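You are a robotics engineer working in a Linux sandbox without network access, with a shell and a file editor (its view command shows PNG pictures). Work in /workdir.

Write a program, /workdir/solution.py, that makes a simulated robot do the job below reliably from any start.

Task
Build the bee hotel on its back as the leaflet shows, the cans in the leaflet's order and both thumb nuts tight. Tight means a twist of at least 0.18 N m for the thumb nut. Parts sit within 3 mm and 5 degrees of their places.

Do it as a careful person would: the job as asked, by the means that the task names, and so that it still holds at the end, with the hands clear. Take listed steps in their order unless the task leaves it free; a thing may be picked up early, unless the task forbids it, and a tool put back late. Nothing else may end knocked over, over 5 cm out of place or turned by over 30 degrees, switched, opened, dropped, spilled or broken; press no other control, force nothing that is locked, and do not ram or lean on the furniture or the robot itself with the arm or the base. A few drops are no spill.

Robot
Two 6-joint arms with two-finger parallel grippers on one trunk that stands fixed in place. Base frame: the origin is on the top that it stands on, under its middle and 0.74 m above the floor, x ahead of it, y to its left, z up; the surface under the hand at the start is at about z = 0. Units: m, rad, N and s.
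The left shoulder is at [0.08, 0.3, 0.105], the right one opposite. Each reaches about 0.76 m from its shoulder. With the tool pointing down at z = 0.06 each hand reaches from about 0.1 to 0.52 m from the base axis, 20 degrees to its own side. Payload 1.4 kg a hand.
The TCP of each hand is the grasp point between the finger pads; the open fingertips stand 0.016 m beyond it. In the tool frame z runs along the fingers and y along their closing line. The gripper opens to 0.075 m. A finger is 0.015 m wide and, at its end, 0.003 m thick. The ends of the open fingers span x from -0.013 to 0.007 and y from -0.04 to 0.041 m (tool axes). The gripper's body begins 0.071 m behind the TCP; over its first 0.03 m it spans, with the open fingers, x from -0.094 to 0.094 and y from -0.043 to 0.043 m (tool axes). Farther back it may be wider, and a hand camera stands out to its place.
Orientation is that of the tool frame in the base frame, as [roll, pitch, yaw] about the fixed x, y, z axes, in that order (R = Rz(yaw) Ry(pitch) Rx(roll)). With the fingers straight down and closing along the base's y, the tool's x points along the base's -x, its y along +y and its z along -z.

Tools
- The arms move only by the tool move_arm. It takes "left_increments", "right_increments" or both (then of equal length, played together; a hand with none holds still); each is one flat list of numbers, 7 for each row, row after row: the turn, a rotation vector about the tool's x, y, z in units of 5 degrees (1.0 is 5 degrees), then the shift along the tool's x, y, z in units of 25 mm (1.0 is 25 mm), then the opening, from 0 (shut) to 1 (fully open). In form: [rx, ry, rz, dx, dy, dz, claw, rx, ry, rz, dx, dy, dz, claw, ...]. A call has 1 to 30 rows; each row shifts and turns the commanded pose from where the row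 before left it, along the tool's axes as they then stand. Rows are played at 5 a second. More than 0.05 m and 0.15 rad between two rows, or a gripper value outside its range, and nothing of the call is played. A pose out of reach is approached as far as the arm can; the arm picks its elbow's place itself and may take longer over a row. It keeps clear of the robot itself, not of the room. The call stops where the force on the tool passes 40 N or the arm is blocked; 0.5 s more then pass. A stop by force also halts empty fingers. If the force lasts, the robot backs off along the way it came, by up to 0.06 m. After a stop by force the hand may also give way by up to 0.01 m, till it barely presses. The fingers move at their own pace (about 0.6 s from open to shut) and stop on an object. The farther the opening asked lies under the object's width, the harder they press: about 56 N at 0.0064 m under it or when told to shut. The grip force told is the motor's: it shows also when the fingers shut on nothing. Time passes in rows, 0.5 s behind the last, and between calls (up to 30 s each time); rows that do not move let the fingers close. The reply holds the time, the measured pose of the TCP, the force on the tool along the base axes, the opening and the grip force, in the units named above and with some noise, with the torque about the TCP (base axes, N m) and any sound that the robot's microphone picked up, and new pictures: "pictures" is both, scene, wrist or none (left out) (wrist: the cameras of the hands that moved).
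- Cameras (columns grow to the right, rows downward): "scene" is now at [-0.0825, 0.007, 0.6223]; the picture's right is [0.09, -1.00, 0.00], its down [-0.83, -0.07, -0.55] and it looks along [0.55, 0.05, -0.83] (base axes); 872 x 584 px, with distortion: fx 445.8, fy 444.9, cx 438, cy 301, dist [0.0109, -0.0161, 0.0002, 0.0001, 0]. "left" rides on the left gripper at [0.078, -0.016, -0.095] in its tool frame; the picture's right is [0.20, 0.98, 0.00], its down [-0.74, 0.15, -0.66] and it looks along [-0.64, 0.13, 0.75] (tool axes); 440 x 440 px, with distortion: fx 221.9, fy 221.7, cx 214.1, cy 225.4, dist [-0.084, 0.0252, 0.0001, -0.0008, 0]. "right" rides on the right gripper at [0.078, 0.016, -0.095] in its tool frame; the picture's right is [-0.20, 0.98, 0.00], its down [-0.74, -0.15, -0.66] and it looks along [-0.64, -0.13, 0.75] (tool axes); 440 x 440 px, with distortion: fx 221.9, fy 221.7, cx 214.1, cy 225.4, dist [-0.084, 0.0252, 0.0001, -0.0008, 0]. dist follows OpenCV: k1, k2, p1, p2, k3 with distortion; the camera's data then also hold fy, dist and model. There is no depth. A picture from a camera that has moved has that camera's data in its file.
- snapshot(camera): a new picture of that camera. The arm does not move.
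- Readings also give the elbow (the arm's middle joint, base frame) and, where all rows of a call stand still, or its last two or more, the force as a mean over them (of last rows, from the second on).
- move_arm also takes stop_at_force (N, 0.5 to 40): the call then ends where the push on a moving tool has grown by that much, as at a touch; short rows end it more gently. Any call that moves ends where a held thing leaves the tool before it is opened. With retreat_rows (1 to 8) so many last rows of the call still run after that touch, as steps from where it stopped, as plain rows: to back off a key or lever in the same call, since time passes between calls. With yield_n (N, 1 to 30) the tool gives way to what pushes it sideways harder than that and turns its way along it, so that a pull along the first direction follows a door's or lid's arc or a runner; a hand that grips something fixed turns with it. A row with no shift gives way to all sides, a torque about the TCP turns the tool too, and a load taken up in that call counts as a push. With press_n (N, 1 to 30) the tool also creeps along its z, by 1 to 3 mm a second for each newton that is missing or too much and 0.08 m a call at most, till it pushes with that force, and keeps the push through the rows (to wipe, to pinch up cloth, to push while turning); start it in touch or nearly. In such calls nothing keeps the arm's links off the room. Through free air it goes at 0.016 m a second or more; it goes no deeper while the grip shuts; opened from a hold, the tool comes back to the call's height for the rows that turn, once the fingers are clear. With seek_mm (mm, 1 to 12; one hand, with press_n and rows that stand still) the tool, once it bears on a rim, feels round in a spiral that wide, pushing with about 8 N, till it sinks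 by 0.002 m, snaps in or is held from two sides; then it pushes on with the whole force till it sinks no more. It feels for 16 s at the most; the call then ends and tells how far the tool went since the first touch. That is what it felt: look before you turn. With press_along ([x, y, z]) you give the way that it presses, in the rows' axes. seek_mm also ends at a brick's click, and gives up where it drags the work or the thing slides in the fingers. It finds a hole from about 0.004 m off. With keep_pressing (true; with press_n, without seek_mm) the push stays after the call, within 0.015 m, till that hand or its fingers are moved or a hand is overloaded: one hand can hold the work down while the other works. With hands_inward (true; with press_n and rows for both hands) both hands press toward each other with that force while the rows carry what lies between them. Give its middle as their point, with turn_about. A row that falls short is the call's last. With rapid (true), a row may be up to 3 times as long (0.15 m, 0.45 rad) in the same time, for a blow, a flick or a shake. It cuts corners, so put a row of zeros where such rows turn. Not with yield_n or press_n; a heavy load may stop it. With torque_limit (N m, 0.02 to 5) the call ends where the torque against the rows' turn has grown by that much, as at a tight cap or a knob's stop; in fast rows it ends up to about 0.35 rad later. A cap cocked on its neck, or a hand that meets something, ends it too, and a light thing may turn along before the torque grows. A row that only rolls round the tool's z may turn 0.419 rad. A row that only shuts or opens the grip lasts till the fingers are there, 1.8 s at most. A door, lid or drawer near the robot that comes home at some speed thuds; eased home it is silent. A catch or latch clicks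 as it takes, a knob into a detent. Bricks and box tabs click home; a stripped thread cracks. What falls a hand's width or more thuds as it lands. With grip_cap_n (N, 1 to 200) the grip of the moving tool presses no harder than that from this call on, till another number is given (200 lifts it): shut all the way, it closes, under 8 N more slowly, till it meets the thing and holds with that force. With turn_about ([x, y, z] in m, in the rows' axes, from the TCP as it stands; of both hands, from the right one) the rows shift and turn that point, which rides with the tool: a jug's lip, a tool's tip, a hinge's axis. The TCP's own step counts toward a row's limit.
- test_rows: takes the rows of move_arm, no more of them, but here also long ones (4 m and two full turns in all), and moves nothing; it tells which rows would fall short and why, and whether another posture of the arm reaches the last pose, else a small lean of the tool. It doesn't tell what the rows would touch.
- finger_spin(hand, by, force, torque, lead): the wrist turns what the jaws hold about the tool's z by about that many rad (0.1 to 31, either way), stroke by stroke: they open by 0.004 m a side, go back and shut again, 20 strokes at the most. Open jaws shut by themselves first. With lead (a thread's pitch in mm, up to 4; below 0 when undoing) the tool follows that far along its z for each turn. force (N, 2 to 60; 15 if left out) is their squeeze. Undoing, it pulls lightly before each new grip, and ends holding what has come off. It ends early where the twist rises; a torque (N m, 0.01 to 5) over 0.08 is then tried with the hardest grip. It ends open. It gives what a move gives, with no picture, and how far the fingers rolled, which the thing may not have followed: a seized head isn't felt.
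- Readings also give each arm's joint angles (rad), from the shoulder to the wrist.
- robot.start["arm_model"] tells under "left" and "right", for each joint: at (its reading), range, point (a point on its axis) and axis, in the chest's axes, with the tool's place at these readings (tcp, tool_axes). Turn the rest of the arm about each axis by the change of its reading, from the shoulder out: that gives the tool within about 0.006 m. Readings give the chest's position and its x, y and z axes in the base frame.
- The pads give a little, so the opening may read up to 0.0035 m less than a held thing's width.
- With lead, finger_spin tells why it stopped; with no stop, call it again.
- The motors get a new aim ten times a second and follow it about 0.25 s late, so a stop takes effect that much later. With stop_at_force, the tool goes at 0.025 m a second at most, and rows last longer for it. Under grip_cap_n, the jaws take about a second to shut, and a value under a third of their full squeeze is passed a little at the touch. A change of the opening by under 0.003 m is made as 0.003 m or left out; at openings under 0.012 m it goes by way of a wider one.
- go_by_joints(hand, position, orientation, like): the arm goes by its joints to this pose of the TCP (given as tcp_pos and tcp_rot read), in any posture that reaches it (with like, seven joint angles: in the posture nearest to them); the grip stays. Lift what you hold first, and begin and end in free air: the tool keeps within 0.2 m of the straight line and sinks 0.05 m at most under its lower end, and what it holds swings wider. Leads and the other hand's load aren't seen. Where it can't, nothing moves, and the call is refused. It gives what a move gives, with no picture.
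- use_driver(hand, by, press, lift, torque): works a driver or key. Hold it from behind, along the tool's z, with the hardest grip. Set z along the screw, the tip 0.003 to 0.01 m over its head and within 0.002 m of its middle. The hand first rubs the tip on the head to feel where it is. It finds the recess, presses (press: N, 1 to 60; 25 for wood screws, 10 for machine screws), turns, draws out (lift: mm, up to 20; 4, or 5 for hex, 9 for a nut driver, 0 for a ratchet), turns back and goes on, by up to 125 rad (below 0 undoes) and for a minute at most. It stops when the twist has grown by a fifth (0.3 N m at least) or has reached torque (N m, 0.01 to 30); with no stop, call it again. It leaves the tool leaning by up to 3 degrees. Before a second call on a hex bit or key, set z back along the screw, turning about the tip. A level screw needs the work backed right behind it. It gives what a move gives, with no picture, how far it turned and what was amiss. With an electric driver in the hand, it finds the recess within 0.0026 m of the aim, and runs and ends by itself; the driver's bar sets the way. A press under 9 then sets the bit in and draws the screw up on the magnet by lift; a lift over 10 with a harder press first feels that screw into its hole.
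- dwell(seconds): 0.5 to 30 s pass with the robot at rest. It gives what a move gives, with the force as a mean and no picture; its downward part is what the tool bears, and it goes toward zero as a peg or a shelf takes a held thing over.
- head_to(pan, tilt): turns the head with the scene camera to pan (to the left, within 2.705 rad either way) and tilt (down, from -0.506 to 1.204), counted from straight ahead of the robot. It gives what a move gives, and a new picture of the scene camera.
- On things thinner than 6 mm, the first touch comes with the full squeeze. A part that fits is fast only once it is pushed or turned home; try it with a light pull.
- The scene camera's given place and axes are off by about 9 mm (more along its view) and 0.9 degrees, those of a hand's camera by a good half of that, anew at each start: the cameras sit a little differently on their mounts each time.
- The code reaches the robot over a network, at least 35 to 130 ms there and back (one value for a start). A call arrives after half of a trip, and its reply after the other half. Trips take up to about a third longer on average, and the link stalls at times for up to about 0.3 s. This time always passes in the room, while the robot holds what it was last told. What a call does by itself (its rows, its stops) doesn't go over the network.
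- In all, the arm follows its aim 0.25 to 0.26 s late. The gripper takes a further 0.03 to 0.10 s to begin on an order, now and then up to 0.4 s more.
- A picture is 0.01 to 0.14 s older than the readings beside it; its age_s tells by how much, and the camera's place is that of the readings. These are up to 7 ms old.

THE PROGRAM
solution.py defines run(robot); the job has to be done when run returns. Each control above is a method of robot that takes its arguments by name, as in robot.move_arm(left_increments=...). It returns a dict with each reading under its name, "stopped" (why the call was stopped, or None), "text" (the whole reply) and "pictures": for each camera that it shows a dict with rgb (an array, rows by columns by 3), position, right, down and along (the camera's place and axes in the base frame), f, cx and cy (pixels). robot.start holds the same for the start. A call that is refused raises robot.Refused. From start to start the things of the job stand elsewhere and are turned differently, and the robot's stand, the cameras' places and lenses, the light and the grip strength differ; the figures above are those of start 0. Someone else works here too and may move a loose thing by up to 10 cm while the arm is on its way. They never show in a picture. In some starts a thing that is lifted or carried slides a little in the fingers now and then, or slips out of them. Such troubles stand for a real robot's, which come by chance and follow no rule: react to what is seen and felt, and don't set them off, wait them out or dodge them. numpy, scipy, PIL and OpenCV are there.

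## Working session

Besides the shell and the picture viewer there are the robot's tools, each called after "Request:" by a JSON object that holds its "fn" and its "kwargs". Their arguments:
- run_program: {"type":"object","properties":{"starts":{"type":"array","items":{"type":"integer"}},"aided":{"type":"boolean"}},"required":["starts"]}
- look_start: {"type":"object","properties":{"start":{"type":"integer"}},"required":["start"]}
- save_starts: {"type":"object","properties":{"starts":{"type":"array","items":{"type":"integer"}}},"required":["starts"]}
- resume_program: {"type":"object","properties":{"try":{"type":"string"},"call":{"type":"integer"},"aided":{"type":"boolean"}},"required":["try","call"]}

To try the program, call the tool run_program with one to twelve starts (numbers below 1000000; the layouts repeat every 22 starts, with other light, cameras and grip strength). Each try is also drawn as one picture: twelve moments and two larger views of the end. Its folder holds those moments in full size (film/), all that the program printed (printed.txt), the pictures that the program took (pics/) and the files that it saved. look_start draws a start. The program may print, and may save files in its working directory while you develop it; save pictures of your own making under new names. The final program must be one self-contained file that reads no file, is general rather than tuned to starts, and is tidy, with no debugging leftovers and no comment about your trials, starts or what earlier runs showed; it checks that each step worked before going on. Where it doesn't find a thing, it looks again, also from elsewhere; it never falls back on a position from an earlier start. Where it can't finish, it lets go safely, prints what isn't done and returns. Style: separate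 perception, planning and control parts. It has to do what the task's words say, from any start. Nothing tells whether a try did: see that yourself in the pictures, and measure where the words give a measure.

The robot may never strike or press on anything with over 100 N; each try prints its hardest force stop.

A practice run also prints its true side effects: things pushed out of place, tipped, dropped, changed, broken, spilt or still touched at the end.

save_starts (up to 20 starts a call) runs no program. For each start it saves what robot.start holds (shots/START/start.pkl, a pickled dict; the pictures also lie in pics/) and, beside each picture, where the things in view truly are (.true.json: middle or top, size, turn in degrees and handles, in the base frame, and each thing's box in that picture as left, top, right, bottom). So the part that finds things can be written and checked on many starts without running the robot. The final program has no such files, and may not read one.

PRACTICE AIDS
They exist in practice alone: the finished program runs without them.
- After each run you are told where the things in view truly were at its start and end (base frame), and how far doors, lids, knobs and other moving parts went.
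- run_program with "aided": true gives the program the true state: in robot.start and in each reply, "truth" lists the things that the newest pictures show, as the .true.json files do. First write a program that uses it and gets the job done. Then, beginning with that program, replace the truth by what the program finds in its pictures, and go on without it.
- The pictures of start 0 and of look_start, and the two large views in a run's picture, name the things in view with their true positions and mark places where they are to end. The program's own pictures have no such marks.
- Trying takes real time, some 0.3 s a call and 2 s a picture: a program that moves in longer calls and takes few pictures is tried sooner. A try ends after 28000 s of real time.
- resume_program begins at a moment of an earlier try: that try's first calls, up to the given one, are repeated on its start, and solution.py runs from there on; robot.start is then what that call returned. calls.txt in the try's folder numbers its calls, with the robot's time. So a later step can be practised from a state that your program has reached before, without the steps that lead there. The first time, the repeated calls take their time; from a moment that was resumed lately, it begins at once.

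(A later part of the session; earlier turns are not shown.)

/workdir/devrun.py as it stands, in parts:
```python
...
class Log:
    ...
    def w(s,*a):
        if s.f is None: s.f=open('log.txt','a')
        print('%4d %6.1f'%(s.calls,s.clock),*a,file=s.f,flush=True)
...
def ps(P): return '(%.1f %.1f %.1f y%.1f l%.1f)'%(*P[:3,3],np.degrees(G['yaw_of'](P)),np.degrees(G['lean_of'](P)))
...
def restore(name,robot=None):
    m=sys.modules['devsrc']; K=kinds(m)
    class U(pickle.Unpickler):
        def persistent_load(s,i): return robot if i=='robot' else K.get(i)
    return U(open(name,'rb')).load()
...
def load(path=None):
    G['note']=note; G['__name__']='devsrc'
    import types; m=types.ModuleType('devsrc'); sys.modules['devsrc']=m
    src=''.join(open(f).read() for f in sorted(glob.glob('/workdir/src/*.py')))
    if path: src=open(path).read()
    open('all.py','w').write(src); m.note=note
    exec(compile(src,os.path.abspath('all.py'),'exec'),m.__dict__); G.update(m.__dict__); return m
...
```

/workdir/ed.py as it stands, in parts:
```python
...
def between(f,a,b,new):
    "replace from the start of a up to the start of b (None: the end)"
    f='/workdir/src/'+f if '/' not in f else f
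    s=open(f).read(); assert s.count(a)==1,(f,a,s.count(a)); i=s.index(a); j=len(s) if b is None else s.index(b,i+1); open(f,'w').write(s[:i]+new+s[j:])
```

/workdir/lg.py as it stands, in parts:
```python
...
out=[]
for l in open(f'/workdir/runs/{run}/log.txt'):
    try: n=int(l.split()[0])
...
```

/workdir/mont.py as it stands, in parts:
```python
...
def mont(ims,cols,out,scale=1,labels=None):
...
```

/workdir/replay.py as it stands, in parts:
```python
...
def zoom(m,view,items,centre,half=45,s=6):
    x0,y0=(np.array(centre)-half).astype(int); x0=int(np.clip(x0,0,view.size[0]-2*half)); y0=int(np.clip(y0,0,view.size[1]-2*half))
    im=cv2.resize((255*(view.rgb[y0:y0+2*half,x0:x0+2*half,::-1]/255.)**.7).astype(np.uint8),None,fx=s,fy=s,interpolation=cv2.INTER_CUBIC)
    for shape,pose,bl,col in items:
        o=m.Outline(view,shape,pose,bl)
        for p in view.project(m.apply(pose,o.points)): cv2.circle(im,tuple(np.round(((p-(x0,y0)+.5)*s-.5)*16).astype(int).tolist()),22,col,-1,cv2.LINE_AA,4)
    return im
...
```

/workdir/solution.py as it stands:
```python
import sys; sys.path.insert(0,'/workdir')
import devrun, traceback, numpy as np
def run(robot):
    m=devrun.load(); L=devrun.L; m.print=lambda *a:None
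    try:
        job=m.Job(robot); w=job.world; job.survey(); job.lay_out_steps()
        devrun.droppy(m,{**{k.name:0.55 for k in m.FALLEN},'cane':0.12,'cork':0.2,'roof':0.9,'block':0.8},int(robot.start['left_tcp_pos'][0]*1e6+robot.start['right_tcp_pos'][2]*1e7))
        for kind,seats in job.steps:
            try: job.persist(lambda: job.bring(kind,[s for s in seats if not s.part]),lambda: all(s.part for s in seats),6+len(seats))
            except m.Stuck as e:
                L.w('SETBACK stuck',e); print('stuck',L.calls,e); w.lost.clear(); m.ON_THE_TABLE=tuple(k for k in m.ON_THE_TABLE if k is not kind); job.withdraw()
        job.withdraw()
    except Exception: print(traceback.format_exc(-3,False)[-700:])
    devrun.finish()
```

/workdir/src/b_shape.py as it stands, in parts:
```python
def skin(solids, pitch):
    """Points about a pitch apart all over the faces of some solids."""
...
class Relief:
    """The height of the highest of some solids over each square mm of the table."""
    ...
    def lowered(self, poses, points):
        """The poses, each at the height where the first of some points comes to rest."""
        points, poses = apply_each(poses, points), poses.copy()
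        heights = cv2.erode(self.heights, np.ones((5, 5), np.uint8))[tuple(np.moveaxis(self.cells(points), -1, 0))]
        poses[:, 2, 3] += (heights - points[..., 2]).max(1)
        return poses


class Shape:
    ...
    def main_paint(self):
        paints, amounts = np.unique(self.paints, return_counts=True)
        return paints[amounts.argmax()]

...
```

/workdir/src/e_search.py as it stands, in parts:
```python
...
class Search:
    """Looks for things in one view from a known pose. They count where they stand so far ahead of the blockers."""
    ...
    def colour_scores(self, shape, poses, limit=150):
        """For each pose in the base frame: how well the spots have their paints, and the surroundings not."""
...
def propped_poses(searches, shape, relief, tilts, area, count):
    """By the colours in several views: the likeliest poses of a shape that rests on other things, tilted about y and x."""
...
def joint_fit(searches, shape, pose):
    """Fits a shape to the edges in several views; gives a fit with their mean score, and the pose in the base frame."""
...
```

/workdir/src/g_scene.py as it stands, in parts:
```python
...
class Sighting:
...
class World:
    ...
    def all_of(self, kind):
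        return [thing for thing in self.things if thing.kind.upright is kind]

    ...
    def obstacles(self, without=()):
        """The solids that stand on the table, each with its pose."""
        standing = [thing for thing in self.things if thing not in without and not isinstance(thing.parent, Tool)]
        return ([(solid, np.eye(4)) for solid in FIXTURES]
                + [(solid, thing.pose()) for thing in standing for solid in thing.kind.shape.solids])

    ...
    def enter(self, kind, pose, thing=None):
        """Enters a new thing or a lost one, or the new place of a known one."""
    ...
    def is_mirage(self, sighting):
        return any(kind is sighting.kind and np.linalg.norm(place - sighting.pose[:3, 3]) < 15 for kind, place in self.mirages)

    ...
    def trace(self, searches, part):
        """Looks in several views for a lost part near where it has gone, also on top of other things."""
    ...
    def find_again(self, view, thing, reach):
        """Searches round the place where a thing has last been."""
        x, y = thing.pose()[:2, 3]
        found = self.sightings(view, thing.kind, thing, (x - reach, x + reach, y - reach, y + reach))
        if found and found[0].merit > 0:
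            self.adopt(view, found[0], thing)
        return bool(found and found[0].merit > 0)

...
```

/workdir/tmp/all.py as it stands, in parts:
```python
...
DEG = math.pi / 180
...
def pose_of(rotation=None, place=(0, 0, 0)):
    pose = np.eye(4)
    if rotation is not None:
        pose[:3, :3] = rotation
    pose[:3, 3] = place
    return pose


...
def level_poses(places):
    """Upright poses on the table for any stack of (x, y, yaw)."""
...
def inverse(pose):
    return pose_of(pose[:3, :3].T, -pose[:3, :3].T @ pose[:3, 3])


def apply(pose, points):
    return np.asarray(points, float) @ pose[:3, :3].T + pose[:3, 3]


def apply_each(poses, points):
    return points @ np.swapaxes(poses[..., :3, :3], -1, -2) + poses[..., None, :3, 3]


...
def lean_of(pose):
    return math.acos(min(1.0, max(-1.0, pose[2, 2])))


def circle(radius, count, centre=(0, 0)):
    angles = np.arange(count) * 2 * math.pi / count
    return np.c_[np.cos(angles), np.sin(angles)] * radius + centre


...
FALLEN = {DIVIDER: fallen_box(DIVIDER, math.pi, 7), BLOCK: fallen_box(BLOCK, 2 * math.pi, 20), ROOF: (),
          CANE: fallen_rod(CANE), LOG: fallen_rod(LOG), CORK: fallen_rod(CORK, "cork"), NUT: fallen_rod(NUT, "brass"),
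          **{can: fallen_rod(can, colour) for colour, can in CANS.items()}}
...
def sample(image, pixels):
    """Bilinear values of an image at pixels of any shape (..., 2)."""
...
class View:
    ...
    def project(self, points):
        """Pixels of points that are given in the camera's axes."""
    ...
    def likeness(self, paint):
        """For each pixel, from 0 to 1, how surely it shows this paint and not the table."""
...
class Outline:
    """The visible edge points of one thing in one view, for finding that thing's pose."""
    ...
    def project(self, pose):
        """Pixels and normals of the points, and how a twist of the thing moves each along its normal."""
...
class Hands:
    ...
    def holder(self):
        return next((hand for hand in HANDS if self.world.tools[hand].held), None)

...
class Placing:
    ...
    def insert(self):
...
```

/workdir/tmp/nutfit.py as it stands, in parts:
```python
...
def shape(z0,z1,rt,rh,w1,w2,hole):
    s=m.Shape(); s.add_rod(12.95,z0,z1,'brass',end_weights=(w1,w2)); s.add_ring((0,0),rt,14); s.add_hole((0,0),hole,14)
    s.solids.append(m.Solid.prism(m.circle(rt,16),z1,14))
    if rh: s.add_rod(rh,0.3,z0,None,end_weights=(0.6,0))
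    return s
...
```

```bash
cd /workdir && grep -H " route " runs/029_*/log.txt runs/033*/log.txt | awk '$NF>2200 {print $1,$2,$5,$6}' | sed 's/runs\///; s/\/log.txt//' | tr '\n' ';'; grep -h " route " runs/029_*/log.txt | wc -l; python3 lg.py 033_start7 1304 1327 "mv" | cut -c1-190 | grep -v "^13[01][0-9] see"| head -40
```

```text
029_start17: 561 right 3509.04;033_start8: 154 left 15460.51;033_start8: 499 left 22601.29;033_start8: 661 left 2453.16;033_start8: 897 left 3854.74;033_start9: 401 right 22700.96;033_start9: 680 left 2891.92;033_start9: 923 left 3858.12;1113

1304 confirm thumb nut on its head [None, None, True, True] (375.4 -55.8 0.1 y0.0 l0.0) 
1304 plan thumb nut on its head right 12.65 direct 
1306 mv r d [-17.88 23.02 0.68 -1.12 -36.73 108.72] err [ 0.01 -0.1 -0.12 0.07 -0.16 0.18] bias [ 0. -0.03 -0.05 0.01 0.03 0.02] F [0.8, 0.2, 0.6] 
1307 pick thumb nut on its head right [True] (375.3 -55.8 0.1 y-0.0 l0.0) pitch 42.00 
1308 mv r d [-0.26 1.22 2.13 -3.46 -0.31 0.2 ] err [ 0.21 0.17 0.19 -1.19 1.22 0.2 ] bias [ 0.02 -0.01 -0.03 -0.58 0.64 0.04] F [1.2, -1.1, 3.6] 
1308 settle 1.63 6.10 
1309 mv r d [ 0.52 0.17 0.18 -1.18 1.45 0.2 ] err [ 0.16 0.23 0.13 -1.09 1.22 0.1 ] bias [ 0.03 0.01 -0.02 -0.7 0.7 0.04] F [0.6, -1.6, 4.0] 
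1309 settle 1.94 5.81 
1310 mv r d [ 0.16 0.23 0.13 -1.09 1.22 0.11] err [ 0.18 0.19 0.15 -1.08 1.22 0.13] bias [ 0.04 0.02 -0.01 -0.7 0.7 0.05] F [-3.1, -0.5, 2.6] 
1310 settle 1.93 5.80 
1311 mv r d [ 0.18 0.19 0.15 -1.08 1.22 0.13] err [ 0.2 0.25 0.06 -0.99 1.32 0.1 ] bias [ 0.06 0.04 -0. -0.7 0.7 0.06] F [0.0, -1.6, 2.6] 
1311 settle 1.94 5.46 
1312 pick thumb nut on its head right [True] (375.2 -55.8 0.2 y-0.0 l0.0) pitch 42.00 
1313 mv r d [ 0.19 1.43 1.45 -3.6 1.34 0.08] err [ 0.42 1.29 0.74 -2.71 2.22 0.16] bias [ 0.06 0.04 -0. -0.7 0.7 0.06] F [2.2, -2.7, 8.0] 
1314 mv r d [ 0.43 1.61 1.08 -3.35 2.2 0.17] err [ 0.48 1.51 0.69 -2.86 3.06 0.31] bias [ 0.06 0.04 -0. -0.7 0.7 0.06] F [2.2, -3.4, 9.2] 
1314 settle 4.80 21.84 
1314 SETBACK the fingers do not get down beside the thumb nut on its head 
1315 mv r d [-0.02 -2.39 -4.14 6.5 0.04 -0.02] err [ 0.1 0.07 0.25 0.88 -0.05 -0.01] bias [ 0.06 0.04 -0. -0.7 0.7 0.06] F [-0.2, 0.4, -1.1] 
1316 plan thumb nut on its head left 14.21 direct 
1317 mv r d [-82.89 -46.23 24.26 -0.38 40.12 -55.51] err [ 0.1 -0.16 0.08 0.59 -0.67 0.28] bias [ 0.06 0.04 -0. -0.7 0.7 0.06] F [1.3, -1.4, 1.4] 
1319 mv l d [ 95.21 59.65 -45.35 -1.58 -41.4 70.15] err [-0.21 -0.64 1.51 -0.34 0.03 -0.17] bias [-0.02 -0.07 -0.04 -0.03 -0.02 -0.02] F [-1.1, 0.0, -1.3] 
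1320 pick thumb nut on its head left [True] (375.1 -55.8 0.2 y0.0 l0.0) pitch 42.00 
1321 mv l d [-0.47 1.61 1.7 -1.32 0.51 0.02] err [ 0.05 0.7 0.49 -0.23 0.64 0.08] bias [-0.01 0.22 0.08 -0.05 0.21 -0.01] F [-0.4, 0.5, 3.2] 
1321 settle 2.10 8.04 
1322 mv l d [ 0.21 0.69 0.49 -0.24 0.63 0.09] err [ 0.22 0.73 -0.37 0.19 1.78 -0.52] bias [-0.01 0.22 0.08 -0.05 0.21 -0.01] F [2.5, 0.5, 5.7] 
1322 settle 2.95 7.54 
1323 pick thumb nut on its head left [True] (374.2 -56.8 0.2 y0.0 l0.0) pitch 42.00 
1324 mv l d [ 0.64 1.13 2.05 -2.87 1.85 -0.4 ] err [ 0.86 1.1 1.29 -2.21 2.85 -0.19] bias [-0.01 0.22 0.08 -0.05 0.21 -0.01] F [2.1, 1.8, 7.6] 
1325 mv l d [ 0.81 1.33 1.78 -2.93 2.82 -0.18] err [ 0.89 1.63 1.01 -2.23 3.24 -0.3 ] bias [-0.01 0.22 0.08 -0.05 0.21 -0.01] F [6.2, 2.6, 10.4] 
1325 settle 2.71 24.53 
1325 SETBACK the fingers do not get down beside the thumb nut on its head 
1326 mv l d [-0.21 -4.02 -0.26 1.78 -0.87 -0.6 ] err [ 0.16 0.4 -1.13 0.85 -0.17 -0.11] bias [-0.01 0.22 0.08 -0.05 0.21 -0.01] F [-0.3, 1.0, 0.1] 
1327 plan thumb nut on its head left 16.27 relay
```

```bash
cd /workdir && cat > tmp/e4.py <<'E'
from ed import *
between('b_shape.py','    def lowered(self','class Shape:','''    def rested(self, poses, points):
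        """The poses, each lowered till one of some points rests; and by how much its least supported side hangs free."""
        points, poses, near = apply_each(poses, points).astype(np.float32), poses.copy(), np.ones((5, 5), np.uint8)
        cells = tuple(np.moveaxis(self.cells(points), -1, 0))
        rises = (cv2.erode(self.heights, near)[cells] - points[..., 2]).max(1)
        gaps = points[..., 2] + rises[:, None] - cv2.dilate(self.heights, near, iterations=2)[cells]
        offsets = points[..., :2] - points[..., :2].mean(1, keepdims=True)
        hangs = [np.where(offsets @ side > -1, gaps, np.inf).min(1) for side in np.float32(circle(1, 6))]
        poses[:, 2, 3] += rises
        return poses, np.max(hangs, 0).clip(0)


''')
between('e_search.py','def propped_poses(','def joint_fit(','''def propped_poses(searches, shape, relief, tilts, area, count):
    """By the colours in several views: the likeliest poses of a shape that rests on other things, tilted about y and x."""
    dice, corners = np.random.default_rng(0), shape.corners()
    size, ends = np.ptp(corners, axis=0).max(), shape.rods[0][0] if shape.rods else corners
    points, seeds = skin(shape.solids, max(5.0, size / 12)), dice.uniform((*area[::2], 0), (*area[1::2], 130), (200000, 3))
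    density = dice.random(len(seeds))
    for search in searches:
        pixels, visible = search.visible(seeds)
        density *= np.where(visible, sample(search.view.likeness(shape.main_paint()), pixels), search.UNSEEN) + 0.05

    def judge(trials):
        poses = level_poses(trials[:, :3])
        poses[:, :3, :3] = Rotation.from_euler("ZYX", trials[:, 2:]).as_matrix()
        poses, hangs = relief.rested(poses @ pose_of(None, -corners.mean(0)), points)
        colours = np.mean([search.colour_scores(shape, poses, 70) for search in searches], 0)
        return poses, colours * (0.55 + 0.45 * np.exp(-(hangs / 12) ** 2))

    places = np.tile(seeds[np.argsort(-density)[:1500], :2], (8, 1)) + dice.normal(size=(12000, 2)) * size / 10
    trials = np.c_[places, dice.uniform(-math.pi, math.pi, len(places)), dice.uniform(-1, 1, (len(places), 2)) ** 3 * tilts]
    for level in range(9):
        poses, scores = map(np.concatenate, zip(*map(judge, np.array_split(trials, 1 + len(trials) // 1500))))
        marks, best = np.sort(apply_each(poses, ends), 1), []
        for index in np.argsort(-scores)[:1000]:
            if len(best) < 48 - 5 * level and (np.abs(marks[best] - marks[index]).max((1, 2)) > size / 6).all():
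                best.append(index)
        jitter = dice.normal(size=(60, 1, 5)) * np.r_[size / 10, size / 10, 0.25, 0.25 * np.array(tilts)] * 0.72 ** level
        trials = np.vstack([trials[best], (trials[best] + jitter).reshape(-1, 5)])
    return poses[best[:count]]


''')
between('g_scene.py','    def trace(self','    def find_again(','''    def trace(self, searches, part):
        """Looks in several views for a lost part: in its holder, and near where it has gone, also on other things."""
        (x, y), relief, upright = part.pose()[:2, 3], Relief(self.obstacles()), part.kind.upright
        taken = [other.pose()[:3, 3] for other in self.all_of(upright)]
        homes = [holder.pose() @ pose_of(None, place) for holder in self.things for kind, place in holder.kind.contents if kind is upright]
        options = [(upright, home) for home in homes if all(np.linalg.norm(home[:3, 3] - place) > 10 for place in taken)]
        for kind in (upright, *FALLEN[upright]):
            tilts, area = (60 * DEG, 0 if kind.shape.rods else 50 * DEG), (x - 200, x + 200, y - 200, y + 200)
            options += [(kind, pose) for pose in propped_poses(searches, kind.shape, relief, tilts, area, 4)]
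        found = []
        for kind, pose in options:
            fit, pose = joint_fit(searches, kind.shape, pose)
            colour = np.mean([search.colour_scores(kind.shape, pose[None]) for search in searches])
            found += [Sighting(kind, colour, fit, pose)] if fit and lean_of(pose) < 50 * DEG else []
        found = sorted((sighting for sighting in found if not self.is_mirage(sighting)), key=lambda sighting: -sighting.merit)
        note("trace", searches, found, part)  #dev
        if found and found[0].merit > -0.15:
            self.enter(found[0].kind, found[0].pose, part)

''')
E
PYTHONPATH=. python3 tmp/e4.py; cat > tmp/offtr.py <<'E'
import sys,glob,os,time; sys.path.insert(0,'/workdir'); os.chdir('/workdir/tmp')
import devrun,cv2; from devrun import np
from mont import mont
m=devrun.load(); ims=[]
for a in sys.argv[1:]:
    run,call=a.split(':'); w,vs=devrun.restore(f'/workdir/runs/{run}/tr/{call}.pkl'); ss=[]
    for cam,d,tc,bl in vs:
        v=object.__new__(m.View); v.__dict__.update(d); v.camera=cam; v.image=v.rgb.astype(np.float32); v.gradients={}; v.likenesses={}
        ss.append(m.Search(v,m.inverse(tc),bl,2))
    w.mirages.clear(); t=time.time()
    def note(what,*a):
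        if what=='trace':
            print(run,call,len(ss),'t%.0f'%(time.time()-t),*['| %s %.2f/%.2f n%d %s'%(x.kind.name.split()[-1],x.colour,x.fit.score,x.fit.count,devrun.ps(x.pose)) for x in a[1][:3]],flush=True)
            s=max(ss,key=lambda s:len(m.Outline(s.view,a[1][0].kind.shape,s.to_camera@a[1][0].pose,s.blockers).points)*(.6 if s.view.camera=='scene' else 1)); x=a[1][0]; P=s.to_camera@x.pose
            from replay import zoom
            ims.append(cv2.resize(zoom(m,s.view,[(x.kind.shape,P,s.blockers,(255,0,255))],s.view.project(m.apply(P,x.kind.shape.corners().mean(0))),100,3),(400,400)))
    m.note=note; w.trace(ss,w.lost[0])
mont(ims,4,'/workdir/tmp/a.png',1,sys.argv[1:])
E
ls runs/033_*/tr | tr '\n' ' '
```

```text
runs/033_start3/tr: 1053.pkl 1141.pkl 1230.pkl 381.pkl 782.pkl 869.pkl 957.pkl  runs/033_start7/tr: 1014.pkl 1108.pkl 1202.pkl 67.pkl 746.pkl 833.pkl 927.pkl  runs/033_start8/tr: 178.pkl 52.pkl 77.pkl 875.pkl  runs/033_start9/tr: 62.pkl 658.pkl 
```

```bash
cd /workdir && timeout 560 python3 tmp/offtr.py 033_start3:381 033_start3:782 033_start7:67 033_start7:746 033_start8:178 033_start8:77 033_start9:62 033_start9:658
```

```text
033_start3 381 5 t6 | side 0.64/0.61 n58 (240.5 -48.9 -1.1 y94.7 l2.0) | side 0.15/0.49 n50 (254.4 -53.9 6.4 y-87.6 l1.7) | side 0.15/0.50 n52 (254.3 -53.1 6.3 y-86.5 l3.9)
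033_start3 782 5 t5Traceback (most recent call last):
  File "/workdir/tmp/offtr.py", line 17, in <module>
    m.note=note; w.trace(ss,w.lost[0])
                 ~~~~~~~^^^^^^^^^^^^^^
  File "/workdir/tmp/all.py", line 1594, in trace
    note("trace", searches, found, part)  #dev
    ~~~~^^^^^^^^^^^^^^^^^^^^^^^^^^^^^^^^
  File "/workdir/tmp/offtr.py", line 14, in note
    s=max(ss,key=lambda s:len(m.Outline(s.view,a[1][0].kind.shape,s.to_camera@a[1][0].pose,s.blockers).points)*(.6 if s.view.camera=='scene' else 1)); x=a[1][0]; P=s.to_camera@x.pose
  File "/workdir/tmp/offtr.py", line 14, in <lambda>
    s=max(ss,key=lambda s:len(m.Outline(s.view,a[1][0].kind.shape,s.to_camera@a[1][0].pose,s.blockers).points)*(.6 if s.view.camera=='scene' else 1)); x=a[1][0]; P=s.to_camera@x.pose
                                               ~~~~^^^
IndexError: list index out of range
```

View /workdir/tmp/a.png

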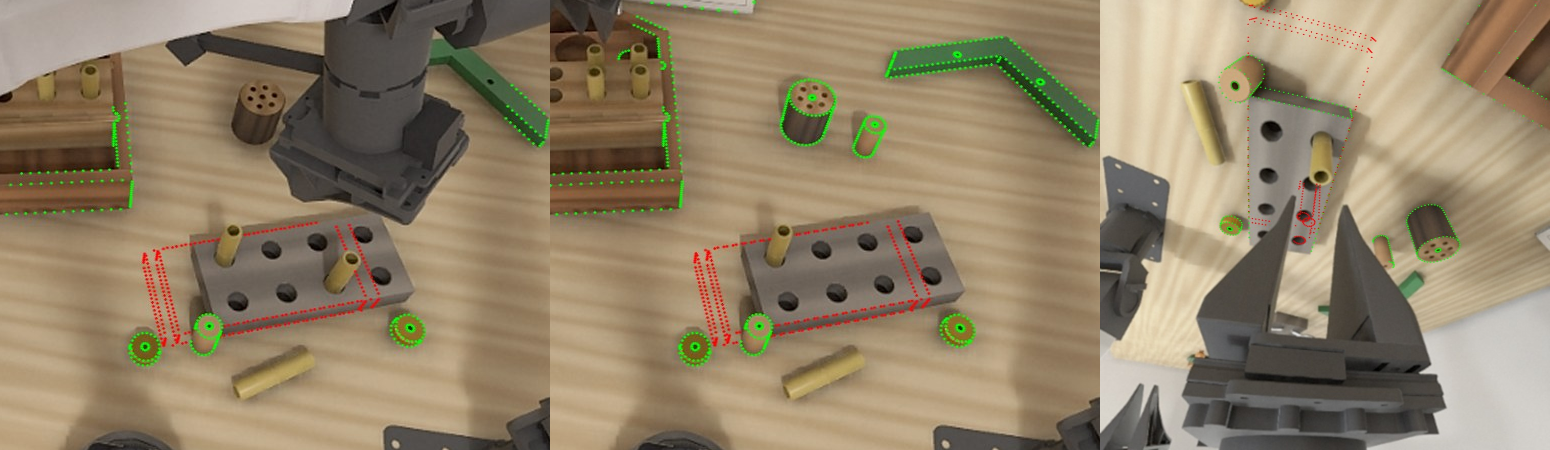

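```bash
cd /workdir && cat > tmp/dbg.py <<'E'
exec(open('/workdir/tmp/offtr.py').read().split("    w.mirages")[0])
rel=m.Relief(w.obstacles()); k=w.lost[0].kind; pts=m.skin(k.shape.solids,18); print(devrun.ps(w.lost[0].pose()),len(pts),len(k.shape.spots))
tr=np.array([(x,y,a) for x in range(270,400,8) for y in range(-130,0,8) for a in np.radians(range(-40,60,6))])
P=m.level_poses(tr); P[:,2,3]=26
sc=np.array([s.colour_scores(k.shape,P,70) for s in ss]); i=sc.mean(0).argmax(); print(devrun.ps(P[i]),sc[:,i]); Q,h=rel.rested(P[i:i+1],pts); print(devrun.ps(Q[0]),h)
f,p=m.joint_fit(ss,k.shape,P[i]); print(f.score,devrun.ps(p)); Q,h=rel.rested(p[None],pts); print(devrun.ps(Q[0]),h,[s.colour_scores(k.shape,p[None]) for s in ss])
x,y=w.lost[0].pose()[:2,3]
for p in m.propped_poses(ss,k.shape,rel,(1,.9),(x-200,x+200,y-200,y+200),4): print(devrun.ps(p),np.array([s.colour_scores(k.shape,p[None])[0] for s in ss]),rel.rested(p[None],pts)[1])
E
python3 tmp/dbg.py 033_start3:782; python3 tmp/dbg.py 033_start7:746
```

```text
(387.0 -21.1 142.9 y-0.0 l1.9) 90 90
(334.0 -90.0 26.0 y26.0 l0.0) [0.67 0.58 0.58 0.51 0.61]
(334.0 -90.0 26.0 y26.0 l0.0) [0.]
0.8153497302123266 (337.1 -78.2 26.8 y24.8 l0.1)
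(337.1 -78.2 26.2 y24.8 l0.1) [0.] [array([0.46]), array([0.46]), array([0.46]), array([0.6]), array([0.45])]
(348.0 -79.5 69.7 y96.1 l93.0) [0.81 0.83 0.81 0.51 0.79] [0.05]
(348.7 -86.0 44.9 y91.4 l90.1) [0.8  0.8  0.81 0.57 0.75] [0.]
(338.6 -93.1 59.9 y51.2 l54.9) [0.49 0.89 0.88 0.53 0.9 ] [0.]
(351.1 -86.8 33.7 y42.1 l50.2) [0.57 0.85 0.86 0.57 0.76] [1.08]
(388.2 -32.8 139.5 y16.3 l7.0) 90 90
(350.0 -26.0 26.0 y32.0 l0.0) [0.52 0.57 0.58 0.44 0.62]
(350.0 -26.0 26.0 y32.0 l0.0) [26.]
0.19553590951431513 (362.6 -31.9 31.7 y15.4 l1.9)
(362.6 -31.9 28.8 y15.4 l1.9) [26.97] [array([0.45]), array([0.45]), array([0.45]), array([0.35]), array([0.48])]
(356.4 -3.8 63.9 y116.1 l87.0) [0.7  0.88 0.87 0.66 0.83] [0.06]
(343.7 -8.9 58.1 y94.1 l57.4) [0.51 0.94 0.91 0.59 0.88] [1.34]
(374.4 -72.4 31.6 y26.0 l46.7) [0.61 0.81 0.79 0.48 0.8 ] [0.7]
(363.8 -23.7 61.7 y101.2 l88.0) [0.55 0.84 0.8  0.49 0.76] [0.]
```

```bash
cd /workdir; ls; wc -l src/*; ls runs | tail -20; cat build.py
```

```text
__pycache__
an1.py
an10.py
an11.py
an12.py
an13.py
an14.py
an15.py
an16.py
an17.py
an18.py
an19.py
an2.py
an20.py
an21.py
an22.py
an23.py
an24.py
an25.py
an26.py
an27.py
an28.py
an29.py
an3.py
an30.py
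an31.py
an32.py
an33.py
an34.py
an35.py
an36.py
an37.py
an38.py
an39.py
an4.py
an40.py
an41.py
an42.py
an43.py
an44.py
an45.py
an5.py
an6.py
an7.py
an8.py
an9.py
ba.py
bak
build.py
crop.py
dev.py
devrun.py
ed.py
kin.py
lg.py
models_dev.py
mont.py
mv.py
off.py
offplan.py
ortho.py
pics
plot.py
replay.py
runs
shots
solution.py
src
start0
t1.py
t2.py
tmp
zoom.py
   150 src/a_geometry.py
   163 src/b_shape.py
   294 src/b_things.py
    80 src/c_linkage.py
   230 src/d_view.py
   129 src/e_search.py
   179 src/f_world.py
   399 src/g_scene.py
   335 src/h_plan.py
   143 src/i_control.py
   370 src/j_skills.py
   207 src/k_job.py
  2679 total
029_start17
029_start21
029_start22
029_start23
029_start24
029_start26
029_start33
029_start34
030_start13
030_start14
031_start13
031_start15
032_start1
032_start13
032_start15
032_start2
033_start3
033_start7
033_start8
033_start9
"python3 build.py final|dev : writes solution.py"
import sys,glob,re
src=''.join(open(f).read() for f in sorted(glob.glob('/workdir/src/*.py')))
if sys.argv[1]=='final':
    out=''.join(l for l in src.splitlines(True) if not l.rstrip().endswith('#dev'))
    assert 'note(' not in out
else:
    out='''import sys; sys.path.insert(0,'/workdir')
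import devrun, traceback
def run(robot):
    m=devrun.load()
    try: m.run(robot)
    except Exception: print(traceback.format_exc(-3,False)[-700:])
    devrun.finish()
'''
open('/workdir/solution.py','w').write(out); print(len(out.splitlines()),'lines')
```

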